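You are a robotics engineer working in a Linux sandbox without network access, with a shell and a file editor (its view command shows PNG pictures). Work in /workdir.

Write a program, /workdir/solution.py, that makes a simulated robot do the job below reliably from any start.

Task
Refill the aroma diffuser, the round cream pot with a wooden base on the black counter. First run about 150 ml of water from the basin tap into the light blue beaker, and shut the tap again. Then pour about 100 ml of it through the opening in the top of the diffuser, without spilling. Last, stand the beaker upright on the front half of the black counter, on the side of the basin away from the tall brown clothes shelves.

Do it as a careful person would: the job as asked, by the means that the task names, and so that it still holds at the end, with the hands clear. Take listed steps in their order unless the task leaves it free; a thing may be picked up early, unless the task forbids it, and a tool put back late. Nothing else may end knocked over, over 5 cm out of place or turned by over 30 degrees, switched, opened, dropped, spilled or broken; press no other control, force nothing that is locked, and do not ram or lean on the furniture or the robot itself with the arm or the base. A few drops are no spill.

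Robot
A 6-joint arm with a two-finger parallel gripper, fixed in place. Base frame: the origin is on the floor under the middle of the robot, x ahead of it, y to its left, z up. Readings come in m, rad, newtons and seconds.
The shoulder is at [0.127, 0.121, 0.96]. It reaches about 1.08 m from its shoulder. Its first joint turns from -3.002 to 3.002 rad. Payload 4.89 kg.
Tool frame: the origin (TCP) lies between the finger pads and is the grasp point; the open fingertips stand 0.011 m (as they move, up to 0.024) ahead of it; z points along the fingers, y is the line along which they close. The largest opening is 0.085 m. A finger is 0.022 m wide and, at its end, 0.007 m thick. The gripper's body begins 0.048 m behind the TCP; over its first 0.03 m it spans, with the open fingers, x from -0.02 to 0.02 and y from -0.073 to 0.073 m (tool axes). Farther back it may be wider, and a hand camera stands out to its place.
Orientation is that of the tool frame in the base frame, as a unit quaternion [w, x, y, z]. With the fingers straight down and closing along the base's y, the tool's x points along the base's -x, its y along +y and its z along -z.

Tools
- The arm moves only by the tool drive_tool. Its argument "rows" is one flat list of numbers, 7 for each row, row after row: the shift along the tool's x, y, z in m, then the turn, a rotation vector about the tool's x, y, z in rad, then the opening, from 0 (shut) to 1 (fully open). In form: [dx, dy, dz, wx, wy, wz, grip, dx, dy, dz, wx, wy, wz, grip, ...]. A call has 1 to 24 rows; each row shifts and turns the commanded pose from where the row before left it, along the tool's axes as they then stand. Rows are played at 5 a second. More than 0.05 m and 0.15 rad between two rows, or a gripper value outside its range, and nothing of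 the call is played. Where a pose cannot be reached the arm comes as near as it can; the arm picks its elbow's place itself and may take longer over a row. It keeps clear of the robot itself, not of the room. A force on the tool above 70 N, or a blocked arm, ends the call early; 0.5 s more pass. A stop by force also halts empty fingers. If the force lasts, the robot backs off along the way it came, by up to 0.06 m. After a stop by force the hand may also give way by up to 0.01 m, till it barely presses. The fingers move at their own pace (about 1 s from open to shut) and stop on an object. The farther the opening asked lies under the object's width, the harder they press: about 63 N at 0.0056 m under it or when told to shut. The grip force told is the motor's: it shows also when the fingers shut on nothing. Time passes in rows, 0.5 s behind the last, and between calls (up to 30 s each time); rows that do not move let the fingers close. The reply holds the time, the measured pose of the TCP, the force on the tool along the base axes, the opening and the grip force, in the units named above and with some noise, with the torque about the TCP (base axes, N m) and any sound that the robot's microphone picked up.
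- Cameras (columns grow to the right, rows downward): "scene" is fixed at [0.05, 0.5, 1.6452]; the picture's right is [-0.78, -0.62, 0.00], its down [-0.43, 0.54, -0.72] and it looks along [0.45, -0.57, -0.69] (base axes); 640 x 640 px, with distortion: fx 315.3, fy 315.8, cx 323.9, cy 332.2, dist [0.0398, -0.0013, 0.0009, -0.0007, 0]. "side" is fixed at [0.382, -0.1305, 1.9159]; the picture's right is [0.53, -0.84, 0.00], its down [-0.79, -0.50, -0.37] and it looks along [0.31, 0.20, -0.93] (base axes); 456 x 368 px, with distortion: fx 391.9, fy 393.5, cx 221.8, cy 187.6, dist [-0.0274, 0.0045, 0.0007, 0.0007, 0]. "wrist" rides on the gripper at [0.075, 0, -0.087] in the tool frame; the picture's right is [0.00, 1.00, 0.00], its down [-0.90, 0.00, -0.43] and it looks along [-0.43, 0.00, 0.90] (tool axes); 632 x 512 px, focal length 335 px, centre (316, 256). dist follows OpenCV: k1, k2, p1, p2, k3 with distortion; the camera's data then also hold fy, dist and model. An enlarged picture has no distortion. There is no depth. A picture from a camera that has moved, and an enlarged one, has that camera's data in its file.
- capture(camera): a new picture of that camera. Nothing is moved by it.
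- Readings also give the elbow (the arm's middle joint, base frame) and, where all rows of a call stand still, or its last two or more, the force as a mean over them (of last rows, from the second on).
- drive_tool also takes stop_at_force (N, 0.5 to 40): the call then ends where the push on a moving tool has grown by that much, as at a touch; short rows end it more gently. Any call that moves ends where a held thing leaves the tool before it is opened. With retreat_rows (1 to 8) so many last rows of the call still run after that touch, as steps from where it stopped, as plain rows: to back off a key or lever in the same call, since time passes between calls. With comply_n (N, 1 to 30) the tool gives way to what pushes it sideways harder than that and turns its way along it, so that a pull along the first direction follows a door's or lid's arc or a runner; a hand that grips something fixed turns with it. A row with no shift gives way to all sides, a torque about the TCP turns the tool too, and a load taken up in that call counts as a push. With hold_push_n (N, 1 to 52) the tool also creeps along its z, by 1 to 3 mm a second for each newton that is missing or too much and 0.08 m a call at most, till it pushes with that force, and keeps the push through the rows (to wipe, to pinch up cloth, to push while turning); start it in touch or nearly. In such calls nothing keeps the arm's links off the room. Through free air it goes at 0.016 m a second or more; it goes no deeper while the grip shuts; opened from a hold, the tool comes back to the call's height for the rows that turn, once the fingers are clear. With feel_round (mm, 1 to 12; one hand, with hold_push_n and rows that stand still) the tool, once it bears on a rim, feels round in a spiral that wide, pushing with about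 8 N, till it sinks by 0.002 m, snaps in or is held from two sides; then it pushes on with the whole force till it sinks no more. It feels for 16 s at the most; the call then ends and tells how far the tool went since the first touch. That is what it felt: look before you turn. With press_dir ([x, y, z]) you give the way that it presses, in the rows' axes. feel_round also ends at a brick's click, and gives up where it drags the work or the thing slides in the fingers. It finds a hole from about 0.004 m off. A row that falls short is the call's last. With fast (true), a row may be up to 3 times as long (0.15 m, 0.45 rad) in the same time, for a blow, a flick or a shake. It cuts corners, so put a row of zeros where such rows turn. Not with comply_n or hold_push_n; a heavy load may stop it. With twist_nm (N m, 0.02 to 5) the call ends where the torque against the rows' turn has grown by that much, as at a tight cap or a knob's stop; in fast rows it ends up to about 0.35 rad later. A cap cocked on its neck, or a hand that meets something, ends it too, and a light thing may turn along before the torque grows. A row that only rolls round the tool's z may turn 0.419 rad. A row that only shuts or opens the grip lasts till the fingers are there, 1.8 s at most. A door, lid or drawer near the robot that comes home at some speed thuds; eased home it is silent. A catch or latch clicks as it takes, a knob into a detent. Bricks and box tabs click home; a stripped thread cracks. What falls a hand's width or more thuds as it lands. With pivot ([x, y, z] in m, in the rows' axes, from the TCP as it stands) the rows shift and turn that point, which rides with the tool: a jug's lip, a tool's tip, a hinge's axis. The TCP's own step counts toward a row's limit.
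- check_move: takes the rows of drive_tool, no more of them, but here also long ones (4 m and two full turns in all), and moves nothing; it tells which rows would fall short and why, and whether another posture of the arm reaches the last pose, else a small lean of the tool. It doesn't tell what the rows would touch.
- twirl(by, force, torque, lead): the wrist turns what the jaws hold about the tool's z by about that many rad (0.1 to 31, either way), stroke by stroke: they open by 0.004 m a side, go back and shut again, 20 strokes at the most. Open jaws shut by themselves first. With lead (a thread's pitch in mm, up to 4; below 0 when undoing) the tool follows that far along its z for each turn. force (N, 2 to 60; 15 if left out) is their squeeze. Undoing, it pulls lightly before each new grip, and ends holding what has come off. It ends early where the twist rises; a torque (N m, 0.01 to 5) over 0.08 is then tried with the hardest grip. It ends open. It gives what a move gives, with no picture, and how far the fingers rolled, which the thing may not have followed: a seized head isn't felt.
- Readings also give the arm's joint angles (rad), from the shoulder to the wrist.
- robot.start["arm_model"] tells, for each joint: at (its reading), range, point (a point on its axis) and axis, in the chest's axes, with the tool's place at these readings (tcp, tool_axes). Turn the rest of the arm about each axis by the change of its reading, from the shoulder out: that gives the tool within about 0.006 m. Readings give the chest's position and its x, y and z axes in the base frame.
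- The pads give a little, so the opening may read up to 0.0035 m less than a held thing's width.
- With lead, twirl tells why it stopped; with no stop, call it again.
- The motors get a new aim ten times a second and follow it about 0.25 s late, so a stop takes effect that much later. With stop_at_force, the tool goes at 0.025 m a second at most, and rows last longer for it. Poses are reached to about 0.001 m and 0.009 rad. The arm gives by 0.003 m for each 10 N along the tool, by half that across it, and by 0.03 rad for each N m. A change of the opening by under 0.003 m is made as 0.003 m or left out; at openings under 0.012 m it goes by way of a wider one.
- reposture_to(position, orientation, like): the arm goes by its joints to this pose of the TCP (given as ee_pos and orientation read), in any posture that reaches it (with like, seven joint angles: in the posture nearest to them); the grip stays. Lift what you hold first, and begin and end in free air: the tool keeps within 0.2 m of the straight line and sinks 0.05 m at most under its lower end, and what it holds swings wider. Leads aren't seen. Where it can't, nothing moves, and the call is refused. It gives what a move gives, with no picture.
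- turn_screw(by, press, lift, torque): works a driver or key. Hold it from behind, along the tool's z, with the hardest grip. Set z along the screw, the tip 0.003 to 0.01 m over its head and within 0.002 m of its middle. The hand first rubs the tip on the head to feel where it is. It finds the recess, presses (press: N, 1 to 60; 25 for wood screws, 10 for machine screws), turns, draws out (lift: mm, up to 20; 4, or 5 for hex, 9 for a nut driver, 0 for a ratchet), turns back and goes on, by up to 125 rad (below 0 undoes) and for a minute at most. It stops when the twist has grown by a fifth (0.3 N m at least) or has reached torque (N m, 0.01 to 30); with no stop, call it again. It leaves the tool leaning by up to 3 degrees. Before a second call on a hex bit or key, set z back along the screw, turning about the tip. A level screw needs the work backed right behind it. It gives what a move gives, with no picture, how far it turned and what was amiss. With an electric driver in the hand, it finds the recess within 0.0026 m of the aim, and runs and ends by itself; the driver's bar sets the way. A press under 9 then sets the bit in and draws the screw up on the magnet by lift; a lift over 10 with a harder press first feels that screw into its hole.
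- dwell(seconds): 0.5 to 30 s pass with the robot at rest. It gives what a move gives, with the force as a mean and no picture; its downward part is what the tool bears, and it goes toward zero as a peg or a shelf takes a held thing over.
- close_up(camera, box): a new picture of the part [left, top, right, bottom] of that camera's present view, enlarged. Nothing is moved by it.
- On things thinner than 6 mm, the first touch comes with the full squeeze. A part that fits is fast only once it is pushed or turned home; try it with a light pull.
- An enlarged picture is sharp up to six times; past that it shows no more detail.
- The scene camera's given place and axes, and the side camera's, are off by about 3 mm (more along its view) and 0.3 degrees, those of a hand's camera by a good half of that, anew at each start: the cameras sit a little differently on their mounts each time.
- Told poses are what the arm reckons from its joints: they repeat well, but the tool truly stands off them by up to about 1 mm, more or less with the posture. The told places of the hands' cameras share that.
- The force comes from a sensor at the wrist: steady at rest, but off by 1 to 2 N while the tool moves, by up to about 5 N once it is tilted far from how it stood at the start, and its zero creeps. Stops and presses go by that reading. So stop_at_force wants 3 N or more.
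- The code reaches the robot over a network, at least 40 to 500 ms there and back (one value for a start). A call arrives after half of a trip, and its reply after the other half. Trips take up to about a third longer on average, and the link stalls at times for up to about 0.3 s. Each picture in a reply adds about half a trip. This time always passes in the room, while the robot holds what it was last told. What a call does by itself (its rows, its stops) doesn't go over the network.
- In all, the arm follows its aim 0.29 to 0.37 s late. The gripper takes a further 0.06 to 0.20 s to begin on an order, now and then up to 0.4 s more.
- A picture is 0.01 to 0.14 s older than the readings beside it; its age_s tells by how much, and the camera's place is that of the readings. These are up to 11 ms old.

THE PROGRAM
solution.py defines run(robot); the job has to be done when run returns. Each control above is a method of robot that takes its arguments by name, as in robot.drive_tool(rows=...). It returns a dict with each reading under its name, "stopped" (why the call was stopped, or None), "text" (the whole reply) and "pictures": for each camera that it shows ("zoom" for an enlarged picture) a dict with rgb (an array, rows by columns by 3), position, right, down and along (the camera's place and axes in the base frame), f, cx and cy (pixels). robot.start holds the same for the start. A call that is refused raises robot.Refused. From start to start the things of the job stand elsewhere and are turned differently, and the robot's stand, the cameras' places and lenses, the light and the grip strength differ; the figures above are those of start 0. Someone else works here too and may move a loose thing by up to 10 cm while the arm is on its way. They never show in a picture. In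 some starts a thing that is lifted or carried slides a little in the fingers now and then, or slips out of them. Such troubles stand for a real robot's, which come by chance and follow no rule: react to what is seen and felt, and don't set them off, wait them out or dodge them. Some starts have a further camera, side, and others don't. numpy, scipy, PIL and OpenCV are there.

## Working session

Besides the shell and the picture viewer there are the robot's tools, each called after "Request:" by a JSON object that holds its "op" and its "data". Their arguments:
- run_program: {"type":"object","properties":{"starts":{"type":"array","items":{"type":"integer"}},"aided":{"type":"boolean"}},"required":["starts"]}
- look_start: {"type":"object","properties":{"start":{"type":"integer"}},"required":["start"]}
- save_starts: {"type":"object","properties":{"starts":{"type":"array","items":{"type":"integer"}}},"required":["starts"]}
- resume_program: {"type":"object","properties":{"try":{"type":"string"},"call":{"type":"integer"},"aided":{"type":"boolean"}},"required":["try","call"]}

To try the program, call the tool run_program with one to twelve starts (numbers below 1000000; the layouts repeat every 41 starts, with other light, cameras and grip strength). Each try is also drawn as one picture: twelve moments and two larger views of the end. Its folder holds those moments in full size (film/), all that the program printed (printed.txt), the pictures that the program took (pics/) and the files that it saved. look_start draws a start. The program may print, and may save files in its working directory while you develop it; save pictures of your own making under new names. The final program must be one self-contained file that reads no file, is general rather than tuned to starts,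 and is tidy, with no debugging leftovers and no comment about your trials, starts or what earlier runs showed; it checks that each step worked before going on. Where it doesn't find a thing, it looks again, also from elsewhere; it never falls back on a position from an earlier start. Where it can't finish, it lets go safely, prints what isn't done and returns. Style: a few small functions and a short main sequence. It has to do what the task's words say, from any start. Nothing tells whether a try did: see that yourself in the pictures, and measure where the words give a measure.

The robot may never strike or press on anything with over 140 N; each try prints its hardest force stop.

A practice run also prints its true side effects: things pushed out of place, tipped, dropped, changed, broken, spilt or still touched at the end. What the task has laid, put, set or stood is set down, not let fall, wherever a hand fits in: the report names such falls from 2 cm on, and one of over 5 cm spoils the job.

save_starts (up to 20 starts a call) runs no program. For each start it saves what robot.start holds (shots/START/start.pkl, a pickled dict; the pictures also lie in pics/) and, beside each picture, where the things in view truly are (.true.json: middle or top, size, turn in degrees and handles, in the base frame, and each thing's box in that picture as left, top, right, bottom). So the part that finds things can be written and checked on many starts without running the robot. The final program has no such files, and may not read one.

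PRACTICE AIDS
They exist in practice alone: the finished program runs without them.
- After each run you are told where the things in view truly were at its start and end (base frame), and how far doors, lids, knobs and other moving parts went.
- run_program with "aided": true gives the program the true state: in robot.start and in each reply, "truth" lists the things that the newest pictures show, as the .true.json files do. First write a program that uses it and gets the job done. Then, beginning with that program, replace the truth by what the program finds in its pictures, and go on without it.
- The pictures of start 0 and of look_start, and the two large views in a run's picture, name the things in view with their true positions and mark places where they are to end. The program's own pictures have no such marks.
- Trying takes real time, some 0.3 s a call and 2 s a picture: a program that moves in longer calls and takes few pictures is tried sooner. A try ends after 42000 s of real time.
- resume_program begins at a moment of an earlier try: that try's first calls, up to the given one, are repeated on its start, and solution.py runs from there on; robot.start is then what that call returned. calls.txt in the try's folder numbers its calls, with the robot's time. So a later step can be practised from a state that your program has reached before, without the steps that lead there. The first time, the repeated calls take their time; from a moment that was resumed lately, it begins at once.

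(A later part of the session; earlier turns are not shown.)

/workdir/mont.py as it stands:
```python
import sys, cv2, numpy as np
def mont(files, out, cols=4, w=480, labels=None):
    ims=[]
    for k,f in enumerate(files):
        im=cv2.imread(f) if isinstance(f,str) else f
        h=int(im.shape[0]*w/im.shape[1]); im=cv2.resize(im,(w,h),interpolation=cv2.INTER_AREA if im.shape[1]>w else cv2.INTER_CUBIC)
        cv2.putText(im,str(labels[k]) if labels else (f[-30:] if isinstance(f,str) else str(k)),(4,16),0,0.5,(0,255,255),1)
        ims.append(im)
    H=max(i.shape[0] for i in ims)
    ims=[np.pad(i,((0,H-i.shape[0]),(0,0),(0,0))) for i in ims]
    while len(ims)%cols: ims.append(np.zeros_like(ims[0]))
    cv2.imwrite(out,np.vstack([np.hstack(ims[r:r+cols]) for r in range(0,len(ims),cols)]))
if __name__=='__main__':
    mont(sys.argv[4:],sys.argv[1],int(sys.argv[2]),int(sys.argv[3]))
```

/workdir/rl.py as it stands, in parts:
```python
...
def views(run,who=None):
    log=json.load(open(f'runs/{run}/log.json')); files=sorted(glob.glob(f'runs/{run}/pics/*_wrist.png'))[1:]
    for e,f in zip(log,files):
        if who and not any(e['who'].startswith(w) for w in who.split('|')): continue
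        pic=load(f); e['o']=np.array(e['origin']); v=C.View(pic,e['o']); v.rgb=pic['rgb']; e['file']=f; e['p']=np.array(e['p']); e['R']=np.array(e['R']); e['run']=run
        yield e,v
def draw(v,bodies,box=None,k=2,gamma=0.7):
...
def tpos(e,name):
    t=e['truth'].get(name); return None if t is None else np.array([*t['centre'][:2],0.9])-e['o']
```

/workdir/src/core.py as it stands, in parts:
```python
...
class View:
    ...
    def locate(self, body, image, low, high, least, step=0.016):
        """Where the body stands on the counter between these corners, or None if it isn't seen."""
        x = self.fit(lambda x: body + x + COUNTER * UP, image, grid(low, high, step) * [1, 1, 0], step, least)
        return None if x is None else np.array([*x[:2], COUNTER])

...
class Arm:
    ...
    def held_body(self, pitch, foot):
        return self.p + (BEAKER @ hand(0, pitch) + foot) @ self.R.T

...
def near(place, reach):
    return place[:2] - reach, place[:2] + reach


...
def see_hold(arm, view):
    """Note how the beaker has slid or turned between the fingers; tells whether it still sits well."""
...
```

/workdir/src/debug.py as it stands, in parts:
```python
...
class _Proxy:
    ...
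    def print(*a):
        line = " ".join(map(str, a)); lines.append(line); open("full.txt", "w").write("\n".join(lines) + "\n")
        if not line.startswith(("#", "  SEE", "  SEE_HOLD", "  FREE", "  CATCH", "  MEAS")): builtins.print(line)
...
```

View /tmp/a.png

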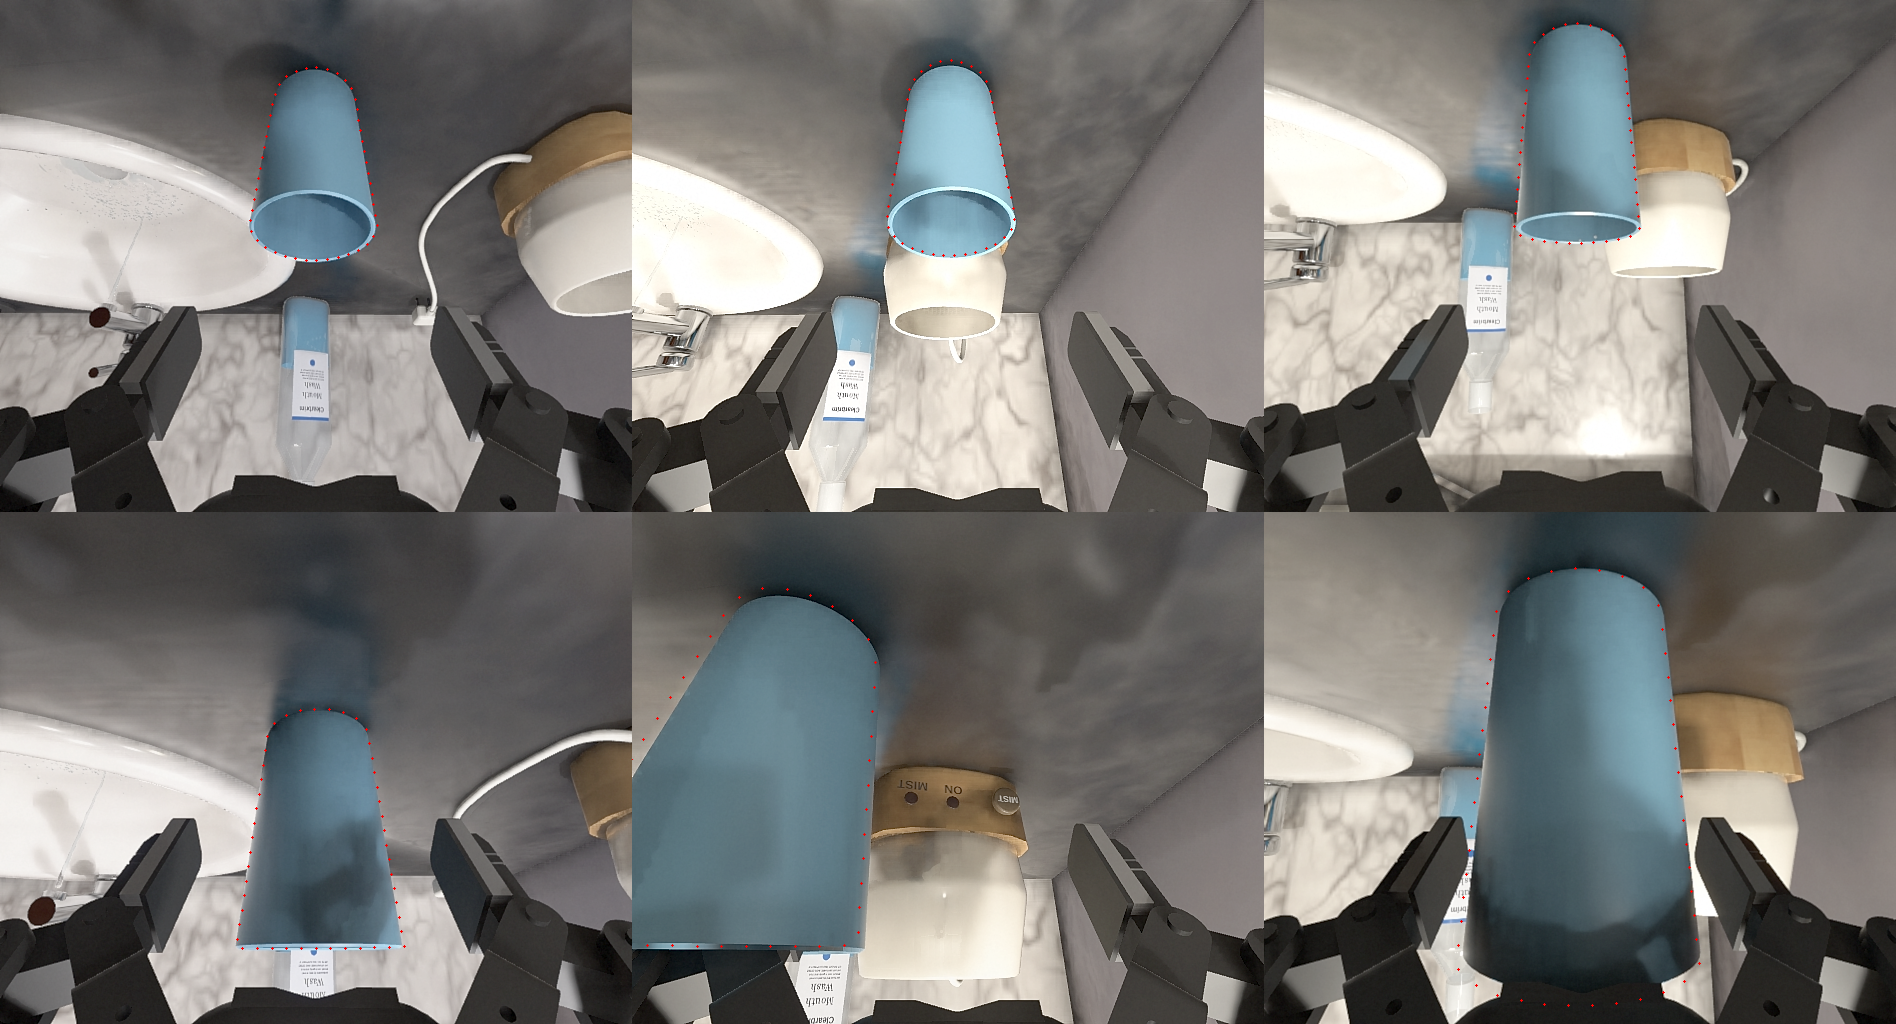

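```bash
cd /workdir && grep -E "SEE #|SEE_HOLD" runs/016_start23/full.txt | cut -c1-130; cat > t7.py <<'E'
from rl import *
ims=[]
for run,ns in [('016_start18',(21,)),('016_start24',(21,)),('016_start23',(64,79)),('016_start16',(64,67))]:
    for e,v in views(run):
        if e['n'] in ns:
            B=tpos(e,'water beaker')
            if e['who'].startswith('pick'):
                g=np.array([*e['p'][:2],.9])
                for reach in (0,0.016,0.048):
                  for step in (0.016,0.008):
                    s=v.locate(C.BEAKER,v.blue,*C.near(g,reach),0,step); print(run,e['n'],reach,step,((s-B)*1000).round(1),round(v.best[2]*1000,1),round(v.quality,2))
                ims.append(draw(v,[C.BEAKER+v.best+.9*C.UP],None,1))
            else:
                class Rb: start={}
                class A(C.Arm): p=None; R=None
                a=A(Rb); a.p=e['p']; a.R=e['R']; a.held=(e['held'][0],np.array(e['held'][1])); C.see_hold(a,v)
                ims.append(draw(v,[a.held_body(*a.held)],None,1)); print(run,e['n'],v.best,v.quality)
cv2.imwrite('/tmp/a.png',np.vstack([np.hstack(ims[:3]),np.hstack(ims[3:])]))
E
python3 t7.py
```

```text
  SEE #2 find_basin basin top [ 0.7279 -0.2234] z -0.1 q 0.94 err [-0.1 -0.1]
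  SEE #4 find_basin basin top [0.0013 0.0001] z -1.0 q 0.84 err [ 1.2 -0. ]
  SEE #6 survey beaker [-0.2445  0.3151] z 0.5 q 0.90 err [1.7 1.8]
  SEE #6 survey diffuser [-0.0342  0.5045] z 0.3 q 0.75 err [1.  0.2]
  SEE #18 pick_up beaker [-0.2452  0.3144] z -0.4 q 0.88 err [1.  1.1]
  SEE #20 pick_up beaker [-0.2446  0.3142] z -1.8 q 0.85 err [1.7 0.8]
  SEE_HOLD #23 ('pitch 55.6 foot [  1.3   0.  -89. ] q 0.83 tilt 0.6', (array([ 1.5,  0.1, -1.9]), 1))
  SEE_HOLD #25 ('pitch 55.9 foot [  1.4   0.  -89.3] q 0.73 tilt 0.5', (array([ 1.7,  0.5, -2.9]), 0))
  SEE_HOLD #27 ('pitch 54.8 foot [  2.2   0.  -88.5] q 0.71 tilt 1.3', (array([ 2. , -0. , -1.5]), 1))
  SEE_HOLD #38 ('pitch 56.1 foot [  1.7   0.  -89.5] q 0.71 tilt 0.6', (array([ 1.4, -0.2, -2.6]), 1))
  SEE_HOLD #41 ('pitch 54.5 foot [  3.    0.  -82.8] q 0.85 tilt 1.6', (array([ 0.7,  0.3, -1.1]), 2))
  SEE #46 put_down beaker [-0.1546  0.4257] z -0.4 q 0.86 err [0.7 1.4]
  SEE #58 survey beaker [-0.1554  0.424 ] z -0.4 q 0.80 err [-0.2 -0.3]
  SEE #58 survey diffuser [-0.0341  0.505 ] z 0.2 q 0.75 err [1.1 0.7]
  SEE #60 measure_water beaker [-0.1553  0.4256] z 0.1 q 0.95 err [-0.1  1.3]
  SEE #62 pick_up beaker [-0.1539  0.4255] z -1.1 q 0.74 err [1.3 1.2]
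  SEE #64 pick_up beaker [-0.1502  0.4267] z 0.9 q 0.48 err [5.1 2.4]
  SEE_HOLD #67 ('pitch 34.6 foot [  1.2   0.  -86.2] q 0.62 tilt 0.3', (array([ 2.7,  0.3, -1.8]), 0))
  SEE_HOLD #69 ('pitch 38.2 foot [  2.    0.  -80.9] q 0.78 tilt 3.3', (array([ 2.1, -0.4, -1.9]), 4))
  SEE #69 sight_diffuser diffuser [-0.0341  0.5052] z 1.0 q 0.51 err [1.1 0.9]
  SEE_HOLD #71 ('pitch 39.4 foot [  0.9   0.  -79.7] q 0.90 tilt 40.6', (array([ 0.9,  0.6, -1.2]), 41))
  SEE_HOLD #73 ('pitch 39.2 foot [  1.1   0.  -79.9] q 0.90 tilt 42.4', (array([ 1. ,  0.3, -1.3]), 42))
  SEE_HOLD #75 ('pitch 38.8 foot [  1.    0.  -80.3] q 0.79 tilt 0.3', (array([ 2.1, -0.3, -1.1]), 0))
  SEE_HOLD #79 ('pitch 39.8 foot [ -5.1   0.  -72.1] q 0.61 tilt 1.0', (array([-6.2, -0.1,  5.1]), 3))
  SEE #84 put_down beaker [-0.0892  0.366 ] z -0.3 q 0.75 err [1.1 0.7]
  SEE #86 survey beaker [-0.0892  0.3668] z 0.5 q 0.88 err [1.  1.5]
  SEE #86 survey diffuser [-0.0341  0.5047] z 0.2 q 0.75 err [1.1 0.4]
  SEE #88 measure_water beaker [-0.0896  0.3661] z 0.1 q 0.95 err [0.7 0.8]
  SEE #90 survey beaker [-0.0887  0.3669] z 0.6 q 0.89 err [1.5 1.5]
  SEE #90 survey diffuser [-0.0335  0.505 ] z 0.2 q 0.75 err [1.7 0.7]
016_start18 21 0 0.016 [-54.1  11.4   0. ] 0.8 0.43
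016_start18 21 0 0.008 [-63.3  -5.    0. ] 1.3 0.26
016_start18 21 0.016 0.016 [-27.2   5.8   0. ] 0.8 0.48
016_start18 21 0.016 0.008 [-32.3   7.    0. ] 0.8 0.49
016_start18 21 0.048 0.016 [ 1.  -0.4  0. ] 0.4 0.72
016_start18 21 0.048 0.008 [ 1.  -0.3  0. ] 0.4 0.72
016_start24 21 0 0.016 [-9.6 51.4  0. ] 0.7 0.02
016_start24 21 0 0.008 [ 9.7 55.5  0. ] 0.3 0.01
016_start24 21 0.016 0.016 [1.3 1.8 0. ] 1.8 0.79
016_start24 21 0.016 0.008 [21.  27.2  0. ] -0.4 0.05
016_start24 21 0.048 0.016 [1.3 1.8 0. ] 1.9 0.79
016_start24 21 0.048 0.008 [1.4 1.8 0. ] 1.8 0.79
016_start23 64 0 0.016 [1.6 1.1 0. ] -1.4 0.69
016_start23 64 0 0.008 [1.6 1.1 0. ] -1.4 0.69
016_start23 64 0.016 0.016 [1.6 1.1 0. ] -1.4 0.69
016_start23 64 0.016 0.008 [1.6 1.1 0. ] -1.4 0.69
016_start23 64 0.048 0.016 [1.6 1.1 0. ] -1.4 0.69
016_start23 64 0.048 0.008 [1.6 1.1 0. ] -1.4 0.69
016_start23 79 [-0.00509122 -0.00109318  0.00050316  0.01390076] 0.6081522450302587
016_start16 64 0 0.016 [-1.5 -1.4  0. ] 1.4 0.63
016_start16 64 0 0.008 [-1.4 -1.4  0. ] 1.3 0.63
016_start16 64 0.016 0.016 [-1.6 -1.4  0. ] 1.4 0.63
016_start16 64 0.016 0.008 [-1.5 -1.4  0. ] 1.4 0.63
016_start16 64 0.048 0.016 [-1.6 -1.4  0. ] 1.4 0.63
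016_start16 64 0.048 0.008 [-1.5 -1.4  0. ] 1.4 0.63
016_start16 67 [ 0.00094859 -0.00201695 -0.00048449  0.00126043] 0.595219857951954
```

View /tmp/a.png

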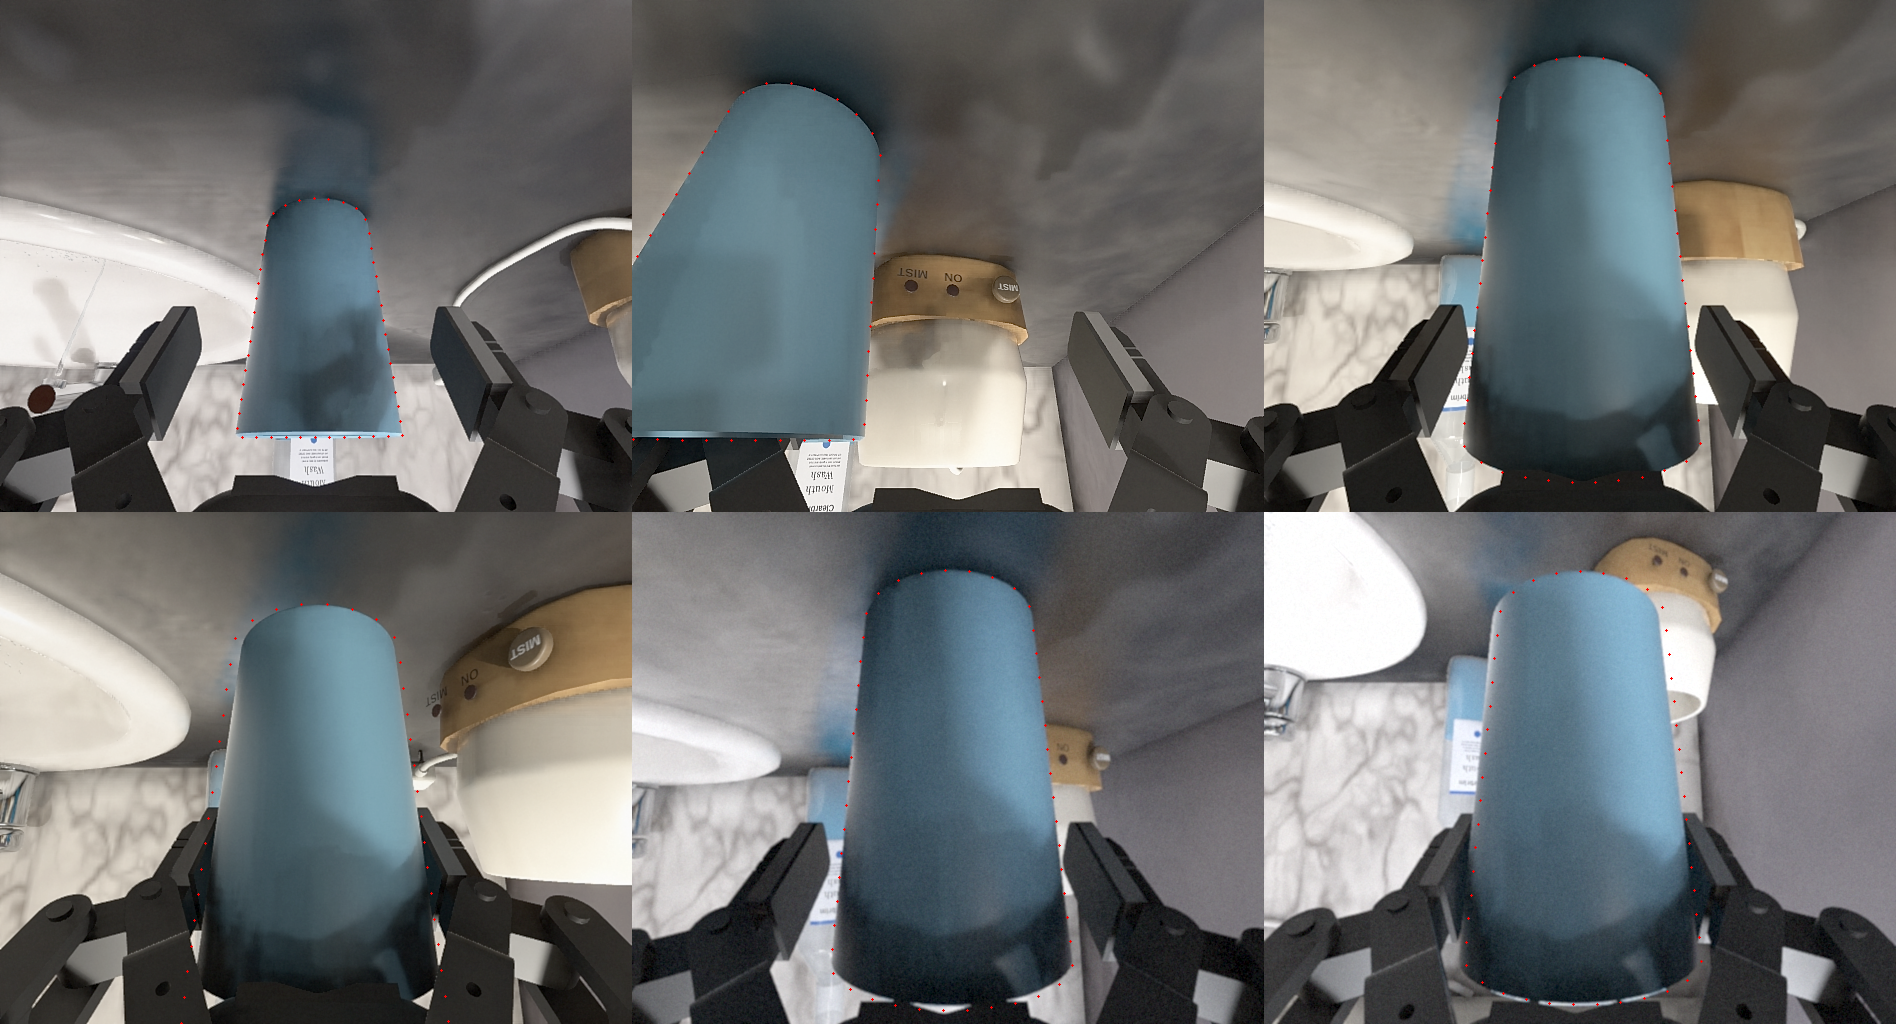

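```bash
cd /workdir && cat -n src/core.py | sed -n 1,360p
```

```text
     1	"""Refill the aroma diffuser: draw water into the beaker, pour it, and stand the beaker on the counter.
     2	
     3	Places are in room axes: the base axes, shifted to lie under the middle of the basin, which is
     4	found first. The beaker and the diffuser are found by fitting their outlines in wrist pictures.
     5	Lengths are in metres, angles in degrees and water in millilitres.
     6	"""
     7	import itertools
     8	import time
     9	
    10	import cv2
    11	import numpy as np
    12	from scipy import ndimage
    13	from scipy.optimize import minimize
    14	from scipy.spatial.transform import Rotation
    15	
    16	X, Y, UP = np.eye(3)
    17	TO_DRAW, TO_POUR = 150, 100
    18	
    19	# The fitted room: boxes as (x, x, y, y, z, z), round posts as (x, y, radius, top).
    20	COUNTER = 0.9
    21	BOXES = np.array([[-0.293, 9, -9, 9, -9, COUNTER],     # counter
    22	                  [-0.403, 9, 0.615, 9, -9, 9],        # side wall
    23	                  [0.222, 9, -9, 9, -9, 9],            # back wall
    24	                  [0.047, 9, -9, 9, 1.345, 9],         # mirror shelf
    25	                  [-9, -0.348, -9, -0.175, -9, 9]])    # clothes shelves
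    26	POSTS = [(0.177, 0.28, 0.042, 1.2), (0.122, 0.011, 0.075, 1.05)]    # bottle, tap
    27	LEVER_PIVOT = np.array([0.181, 0.011, 0.988])
    28	LEVER_TIP, LEVER_GRIP = np.array([0.069, 0.011, 1.025]), np.array([0.083, 0.011, 1.027])
    29	UNDER_TAP = np.array([0.044, 0.011, 0.818])            # the beaker's foot when it catches the stream
    30	HUB = np.array([-0.11, 0.14, 1.16])                    # free air, high enough to carry the beaker over the things
    31	WORKTOP = (-0.27, 0.22), (0.14, 0.59)                  # where loose things can stand
    32	GOAL = (-0.235, 0.325), (-0.055, 0.545)                # front half of the counter, away from the shelves
    33	
    34	# The things.
    35	BEAKER_HEIGHT, BEAKER_RADIUS, GRASP_HEIGHT = 0.11, 0.0357, 0.086
    36	BEAKER_INSIDE = (0.0097, BEAKER_HEIGHT), (0.028, 0.0335)    # heights, radii
    37	DIFFUSER_HEIGHT, DIFFUSER_MOUTH = 0.12, 0.049
    38	
    39	# The robot: joint ranges, and the hand as balls (x, y, z, radius) in tool axes.
    40	JOINT_RANGE = np.array([[-2.9, -1.6, 0.25, -1.05, 0.3, -2.95], [2.9, 1.9, 2.7, 4.65, 2.84, 2.95]])
    41	HAND = np.array([(0, side * y, z, r) for side in (1, -1) for y, z, r in
    42	                 [(0.046, 0.003, 0.012), (0.048, -0.018, 0.013), (0.055, -0.04, 0.018),
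    43	                  (0.06, -0.065, 0.016), (0.06, -0.085, 0.016), (0.015, -0.068, 0.025)]]
    44	                + [(0, 0, -z, 0.042) for z in (0.115, 0.145, 0.175)]
    45	                + [(0, 0, -0.21, 0.046), (0, 0, -0.26, 0.048), (0.081, 0, -0.098, 0.021), (-0.04, 0, -0.092, 0.022)])
    46	YAWS = np.arange(-90.0, 121, 10)
    47	TAP_PITCH = 55
    48	TAP_ANGLE, TAP_FLOW = 5, 9.4
    49	AMPLE = 0.025                                          # clearance beyond which more is no better
    50	
    51	
    52	class Trouble(Exception):
    53	    """A step did not work."""
    54	
    55	
    56	# ---------------------------------------------------------------- geometry
    57	
    58	def unit(v):
    59	    return v / np.linalg.norm(v, axis=-1, keepdims=True)
    60	
    61	
    62	def turn(axis, degrees):
    63	    angle, skew = np.radians(degrees)[..., None, None], np.cross(np.eye(3), axis)
    64	    return np.eye(3) + np.sin(angle) * skew + (1 - np.cos(angle)) * skew @ skew
    65	
    66	
    67	def hand(yaw, pitch):
    68	    """Fingers pointing along yaw and pitched down, with the camera beneath them."""
    69	    return turn(UP, yaw) @ turn(Y, 90 + pitch)
    70	
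    71	
    72	def lathe(profile):
    73	    """Points on a round body, given as (radius, height) pairs."""
    74	    ring = turn(UP, np.arange(0, 360, 7.5)) @ X
    75	    return np.concatenate([radius * ring + height * UP for radius, height in profile])
    76	
    77	
    78	def grid(low, high, step):
    79	    """Points on the counter."""
    80	    xy = np.mgrid[low[0]:high[0] + 1e-6:step, low[1]:high[1] + 1e-6:step].reshape(2, -1).T
    81	    return np.column_stack([xy, np.full(len(xy), COUNTER)])
    82	
    83	
    84	BASIN = lathe([(1, 0.002)]) * [0.209, 0.273, 1]
    85	BEAKER = lathe([(0.0297, 0.002), (BEAKER_RADIUS, BEAKER_HEIGHT)])
    86	DIFFUSER = lathe([(0.06, 0.002), (0.0625, 0.037), (0.0588, 0.0765), (DIFFUSER_MOUTH, DIFFUSER_HEIGHT)])
    87	
    88	
    89	def water_held(tilt=0.0, level=BEAKER_HEIGHT):
    90	    """The water in the tilted beaker when it stands up to this level on the low side."""
    91	    x, z = np.mgrid[-0.0335:0.034:0.0005, 0.01:BEAKER_HEIGHT:0.0005]
    92	    chord = 2 * np.sqrt(np.maximum(np.interp(z, *BEAKER_INSIDE) ** 2 - x ** 2, 0))
    93	    wet = z < level - (np.interp(level, *BEAKER_INSIDE) - x) * np.tan(np.radians(tilt))
    94	    return chord[wet].sum() * 0.0005 ** 2 * 1e6
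    95	
    96	
    97	def posture(p, R):
    98	    """Joint angles for tool poses in base axes, and the corners of the arm from wrist to shoulder."""
    99	    shoulder, along = np.array([0.06, 0, 0.96]), R[..., 2]
   100	    wrist = p - 0.242 * along
   101	    x, y = wrist[..., 0] - shoulder[0], wrist[..., 1]
   102	    q1 = np.arctan2(y, x) - np.arcsin(np.minimum(0.134 / np.hypot(x, y), 1))
   103	    out = turn(UP, np.degrees(q1)) @ X
   104	    left = np.cross(UP, out)
   105	    link = unit(np.cross(along, left))
   106	    forearm = wrist - 0.1 * link
   107	    far, high = ((forearm - shoulder) * out).sum(-1), forearm[..., 2] - shoulder[2]
   108	    q3 = np.arccos(np.clip((far ** 2 + high ** 2 - 0.425 ** 2 - 0.392 ** 2) / (2 * 0.425 * 0.392), -1, 1))
   109	    q2 = np.arctan2(far, high) - np.arctan2(0.392 * np.sin(q3), 0.425 + 0.392 * np.cos(q3))
   110	    q4 = (q2 + q3 + np.pi / 2 - np.arctan2((link * out).sum(-1), link[..., 2]) + 1.3) % (2 * np.pi) - 1.3
   111	    q5 = np.arccos((along * left).sum(-1))
   112	    q6 = np.arctan2((link * R[..., 1]).sum(-1), -(link * R[..., 0]).sum(-1))
   113	    elbow = shoulder + 0.425 * (np.sin(q2)[..., None] * out + np.cos(q2)[..., None] * UP)
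   114	    corners = [wrist, forearm, forearm - 0.14 * left, elbow, elbow + 0.15 * left, shoulder + 0.14 * left]
   115	    return np.stack([q1, q2, q3, q4, q5, q6], -1), corners
   116	
   117	
   118	def distance(points, posts):
   119	    """How far points lie from the room and from these posts."""
   120	    beyond = [np.maximum(box[::2] - points, points - box[1::2]) for box in BOXES]
   121	    beyond += [np.stack([np.hypot(points[..., 0] - x, points[..., 1] - y) - radius, points[..., 2] - top], -1)
   122	               for x, y, radius, top in posts]
   123	    return np.min([np.linalg.norm(np.maximum(b, 0), axis=-1) for b in beyond], 0)
   124	
   125	
   126	def grasp_way(foot, R):
   127	    """Tool places for taking up or leaving the beaker: standing off, halfway, grasping, lifted."""
   128	    grasp, back = foot + GRASP_HEIGHT * UP, 0.03 * UP - 0.09 * R[..., 2]
   129	    return np.stack([grasp + back, grasp + back / 2, grasp + 0 * back, grasp + 0 * back + 0.15 * UP], -2)
   130	
   131	
   132	# ---------------------------------------------------------------- seeing
   133	
   134	class View:
   135	    """A wrist picture, as brightness, blueness and creaminess, with a mask of what the hand does not hide."""
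   136	
   137	    def __init__(self, picture, origin):
   138	        self.eye = picture["position"] - origin
   139	        self.axes = np.array([picture["right"], picture["down"], picture["along"]])
   140	        self.f, self.centre = picture["f"], np.array([picture["cx"], picture["cy"]]) - 0.5
   141	        logs = cv2.GaussianBlur(np.log(picture["rgb"].astype(np.float32) + 12), (0, 0), 0.8)
   142	        self.bright, self.blue = logs.mean(2), 3 * (logs[..., 1:].mean(2) - logs[..., 0])
   143	        self.cream = cv2.morphologyEx(self.bright - 0.5 * self.blue, cv2.MORPH_OPEN, np.ones((7, 7)))    # without the cord
   144	        y, x = (np.indices(self.bright.shape) - self.centre[::-1, None, None]) / self.f
   145	        self.free = 1.0 - ((y > 0.115) & (abs(x) > 0.3) | (y > 0.66))
   146	
   147	    def project(self, points):
   148	        local = (points - self.eye) @ self.axes.T
   149	        return self.centre + self.f * local[..., :2] / np.maximum(local[..., 2:], 0.02)
   150	
   151	    def at(self, image, points):
   152	        return ndimage.map_coordinates(image, self.project(points).T[::-1], order=1)
   153	
   154	    def hull(self, body):
   155	        return cv2.convexHull(self.project(body).astype(np.float32))[:, 0]
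   156	
   157	    def covered(self, body):
   158	        return cv2.fillConvexPoly(np.zeros(self.free.shape), self.hull(body).round().astype(np.int32), 1)
   159	
   160	    def match(self, body, image=None, slack=0.0):
   161	        """How much higher the image is inside the body's outline than outside it, 1 at best.
   162	
   163	        Without an image, any sharp change of colour along the outline counts.
   164	        """
   165	        hull = self.hull(body)
   166	        hull = np.vstack([hull, hull[:1]])
   167	        run = np.r_[0, np.cumsum(np.linalg.norm(np.diff(hull, axis=0), axis=1))]
   168	        outline = np.column_stack([np.interp(np.arange(160) * run[-1] / 160, run, column) for column in hull.T])
   169	        outward = unit(np.roll(outline, -1, 0) - np.roll(outline, 1, 0))[:, ::-1] * [1, -1]
   170	        gap = max(1.2, slack * self.f / np.linalg.norm(body[0] - self.eye))
   171	        pixels = np.stack([outline - gap * outward, outline + gap * outward]).transpose(2, 0, 1)[::-1]
   172	        seen = ndimage.map_coordinates(self.free, pixels, order=0).min(0) > 0
   173	
   174	        def drop(values):
   175	            return np.subtract(*ndimage.map_coordinates(values, pixels, order=1))
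   176	        contrast = np.hypot(drop(self.bright), drop(self.blue) / 2) if image is None else drop(image)
   177	        return np.tanh(2 * contrast[seen]).sum() / max(seen.sum(), 60)
   178	
   179	    def refine(self, shape, image, x, reach):
   180	        """Adjust x until shape(x) fits: by the image first, then by edges. x[2] is best left near 0."""
   181	        for step, colour in ((reach, image), (reach / 2, image), (0.001, None), (0.0004, None)):
   182	            simplex = x + step * np.vstack([0 * x, np.eye(len(x))])
   183	            x = minimize(lambda x: (x[2] / 0.015) ** 2 - self.match(shape(x), colour, 0.8 * step), x,
   184	                         method="Nelder-Mead", options=dict(initial_simplex=simplex, xatol=1e-4, fatol=1e-3)).x
   185	        return x, (self.match(shape(x), image, 0.003) + self.match(shape(x))) / 2
   186	
   187	    def fit(self, shape, image, guesses, step, least):
   188	        """The x for which shape(x) fits best, starting from guesses a step apart; None if none fits well."""
   189	        guesses = sorted(guesses, key=lambda x: -self.match(shape(x), image, 0.6 * step))
   190	        x, quality = max((self.refine(shape, image, x, step / 2) for x in guesses[:4]), key=lambda fit: fit[1])
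   191	        self.best, self.quality = x, quality
   192	        return x if quality > least else None
   193	
   194	    def locate(self, body, image, low, high, least, step=0.016):
   195	        """Where the body stands on the counter between these corners, or None if it isn't seen."""
   196	        x = self.fit(lambda x: body + x + COUNTER * UP, image, grid(low, high, step) * [1, 1, 0], step, least)
   197	        return None if x is None else np.array([*x[:2], COUNTER])
   198	
   199	    def clutter(self):
   200	        """Points on the counter where something thin and pale lies, such as the cord."""
   201	        places = grid((GOAL[0][0] - 0.04, GOAL[0][1] - 0.06), (GOAL[1][0] + 0.06, GOAL[1][1] + 0.05), 0.003)
   202	        pale = cv2.morphologyEx(self.bright, cv2.MORPH_TOPHAT, np.ones((15, 15))) * self.free
   203	        return places[self.at(pale, places + 0.004 * UP) > 0.5]
   204	
   205	
   206	# ---------------------------------------------------------------- moving
   207	
   208	class Arm:
   209	    """The robot in room axes, with what it knows of the things about it."""
   210	
   211	    def __init__(self, robot):
   212	        self.robot, self.reply, self.origin, self.opening = robot, robot.start, np.zeros(3), 1.0
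   213	        self.beaker = self.diffuser = self.clutter = self.lever_shut = None
   214	        self.water = 0.0            # in the beaker; None until measured after a change
   215	        self.held = None            # (pitch at which the beaker is upright, its foot in tool axes)
   216	        self.tap_open = False
   217	
   218	    @property
   219	    def p(self):
   220	        return self.reply["ee_pos"] - self.origin
   221	
   222	    @property
   223	    def R(self):
   224	        return Rotation.from_quat(np.roll(self.reply["orientation"], -1)).as_matrix()
   225	
   226	    def holding(self, foot, R):
   227	        """The tool pose that puts the held beaker's foot here."""
   228	        return foot - R @ self.held[1], R
   229	
   230	    def held_body(self, pitch, foot):
   231	        return self.p + (BEAKER @ hand(0, pitch) + foot) @ self.R.T
   232	
   233	    def look(self):
   234	        return View(self.robot.capture(camera="wrist")["pictures"]["wrist"], self.origin)
   235	
   236	    def clearance(self, p, R, mind_beaker=True):
   237	        """The least room that arm and hand have along ways of poses; negative where a pose is out of reach."""
   238	        p, R = np.broadcast_arrays(p[..., None], R)
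   239	        q, corners = posture(p[..., 0] + self.origin, R)
   240	        balls, posts = HAND, list(POSTS)
   241	        if self.diffuser is not None:
   242	            posts += [(*self.diffuser[:2], radius, COUNTER + top)
   243	                      for radius, top in ((0.072, 0.04), (0.06, 0.085), (DIFFUSER_MOUTH, DIFFUSER_HEIGHT))]
   244	        if mind_beaker and self.held:
   245	            axis = self.held[1] + np.outer([0.025, 0.055, 0.085], UP @ hand(0, self.held[0]))
   246	            balls = np.vstack([HAND, np.column_stack([axis, [0.036] * 3])])
   247	        elif mind_beaker and self.beaker is not None:
   248	            posts.append((*self.beaker[:2], BEAKER_RADIUS, COUNTER + BEAKER_HEIGHT))
   249	        room = (distance((p[..., :1] + R @ balls[:, :3].T).swapaxes(-1, -2), posts) - balls[:, 3]).min(-1)
   250	        for a, b, count, radius in zip(corners, corners[1:], (3, 4, 8, 3, 6), (0.048, 0.048, 0.047, 0.062, 0.058)):
   251	            room = np.minimum(room, distance(np.linspace(a, b, count) - self.origin, posts).min(0) - radius)
   252	        return np.where(((q > JOINT_RANGE[0]) & (q < JOINT_RANGE[1])).all(-1), room, -1).min(-1)
   253	
   254	    def steps(self, poses, step):
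   255	        """The way through these poses, cut into steps that fit a row."""
   256	        way = [(self.p, self.R)]
   257	        for p, R in poses:
   258	            p0, R0 = way[-1]
   259	            spin = Rotation.from_matrix(R0.T @ R).as_rotvec()
   260	            count = int(max(np.linalg.norm(p - p0) / step, np.linalg.norm(spin) / 0.135)) + 1
   261	            way += [(p0 + (p - p0) * t, R0 @ Rotation.from_rotvec(spin * t).as_matrix())
   262	                    for t in np.arange(1, count + 1) / count]
   263	        return way
   264	
   265	    def drive(self, rows, **options):
   266	        self.reply = self.robot.drive_tool(rows=[float(v) for row in rows for v in (*row, self.opening)], **options)
   267	        return self.reply["stopped"]
   268	
   269	    def move(self, *poses, step=0.03, **options):
   270	        """Go through the poses; tells whether a touch that was asked for ended the move."""
   271	        way = self.steps(poses, step)
   272	        rows = [(*(p - p0) @ R0, *Rotation.from_matrix(R0.T @ R).as_rotvec()) for (p0, R0), (p, R) in zip(way, way[1:])]
   273	        for first in range(0, len(rows), 24):
   274	            stopped = self.drive(rows[first:first + 24], **options)
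   275	            if self.held and not 0.063 < self.reply["grip_width"] < 0.076:
   276	                self.held = self.beaker = None
   277	                raise Trouble("the beaker slipped out of the fingers")
   278	            if stopped and not options:
   279	                raise Trouble(stopped)
   280	            if stopped:
   281	                return True
   282	        return False
   283	
   284	    def grip(self, opening):
   285	        self.opening = opening
   286	        self.drive([np.zeros(6)])
   287	        return self.reply["grip_width"]
   288	
   289	    def travel(self, p, R):
   290	        """Go to a pose by the simplest way that has room: straight, over the things, or by the hub."""
   291	        rise, fall = [(np.maximum(place, [-9, -9, HUB[2]]), axes) for place, axes in ((self.p, self.R), (p, R))]
   292	        pitch = -np.degrees(np.arcsin(np.clip(R[2, 2], -1, 1)))
   293	        routes = [[], [rise, fall]] + [[rise, (HUB + up * UP, hand(0, pitch)), fall] for up in (0, 0.08)]
   294	        ways = [self.steps(route + [(p, R)], 0.02) for route in routes]
   295	        room = np.array([self.clearance(*map(np.array, zip(*way))) for way in ways])
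   296	        cramped = max(0.004 - self.clearance(self.p[None], self.R[None]), 0)
   297	        self.move(*routes[choose(room + cramped, np.arange(len(routes)) * 0.002)], (p, R))
   298	        if np.linalg.norm(self.p - p) > 0.004:
   299	            self.move((p, R))
   300	        if np.linalg.norm(self.p - p) > 0.004:
   301	            raise Trouble("the arm fell short of a pose")
   302	
   303	
   304	def choose(room, cost):
   305	    """The index of the cheapest option among those with most room."""
   306	    best = np.argmax(np.minimum(room, AMPLE) - cost)
   307	    if np.ravel(room)[best] < 0.002:
   308	        raise Trouble("there is no room for the arm")
   309	    return best
   310	
   311	
   312	# ---------------------------------------------------------------- finding the things
   313	
   314	def find_basin(arm):
   315	    """Set the room axes: roughly from afar, then from above the basin."""
   316	    for place in ([0.4, -0.1, 1.33], [0.36, -0.2, 1.3], [0.42, 0.0, 1.36]):
   317	        arm.origin = np.zeros(3)
   318	        arm.move((np.array(place), hand(0, 90)), step=0.04)
   319	        view = arm.look()
   320	        rough = view.locate(BASIN, view.bright, (0.55, -0.42), (0.92, -0.02), 0.45, step=0.03)
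   321	        if rough is None:
   322	            continue
   323	        arm.origin = rough * [1, 1, 0]
   324	        arm.travel(np.array([-0.13, 0.013, 1.33]), hand(0, 90))
   325	        view = arm.look()
   326	        exact = view.locate(BASIN, view.bright, (-0.03, -0.03), (0.03, 0.03), 0.45)
   327	        if exact is not None:
   328	            arm.origin = (rough + exact) * [1, 1, 0]
   329	            return
   330	    raise Trouble("the basin was not found")
   331	
   332	
   333	def survey(arm):
   334	    """Find the beaker, the diffuser and the cord from above."""
   335	    arm.opening, beaker, diffuser = 1.0, None, None
   336	    for place in ([-0.15, 0.39, 1.31], [-0.2, 0.3, 1.3], [-0.1, 0.42, 1.25]):
   337	        arm.travel(np.array(place), hand(0, 90))
   338	        view = arm.look()
   339	        if beaker is None:
   340	            beaker = view.locate(BEAKER, view.blue, *WORKTOP, 0.55)
   341	        if diffuser is None:
   342	            diffuser, arm.clutter = view.locate(DIFFUSER, view.cream, *WORKTOP, 0.45), view.clutter()
   343	        if beaker is not None and diffuser is not None:
   344	            arm.beaker, arm.diffuser = beaker, diffuser
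   345	            return
   346	    raise Trouble("no upright beaker was found" if beaker is None else "the diffuser was not found")
   347	
   348	
   349	def near(place, reach):
   350	    return place[:2] - reach, place[:2] + reach
   351	
   352	
   353	def measure_water(arm):
   354	    """Look into the standing beaker and tell how much it holds, from the edge of the water's grey surface."""
   355	    if arm.water is not None:
   356	        return arm.water
   357	    for _ in range(3):
   358	        survey(arm)
   359	        R = hand(YAWS, 90)
   360	        p = arm.beaker + 0.2 * UP + 0.012 * R[..., 0]
```

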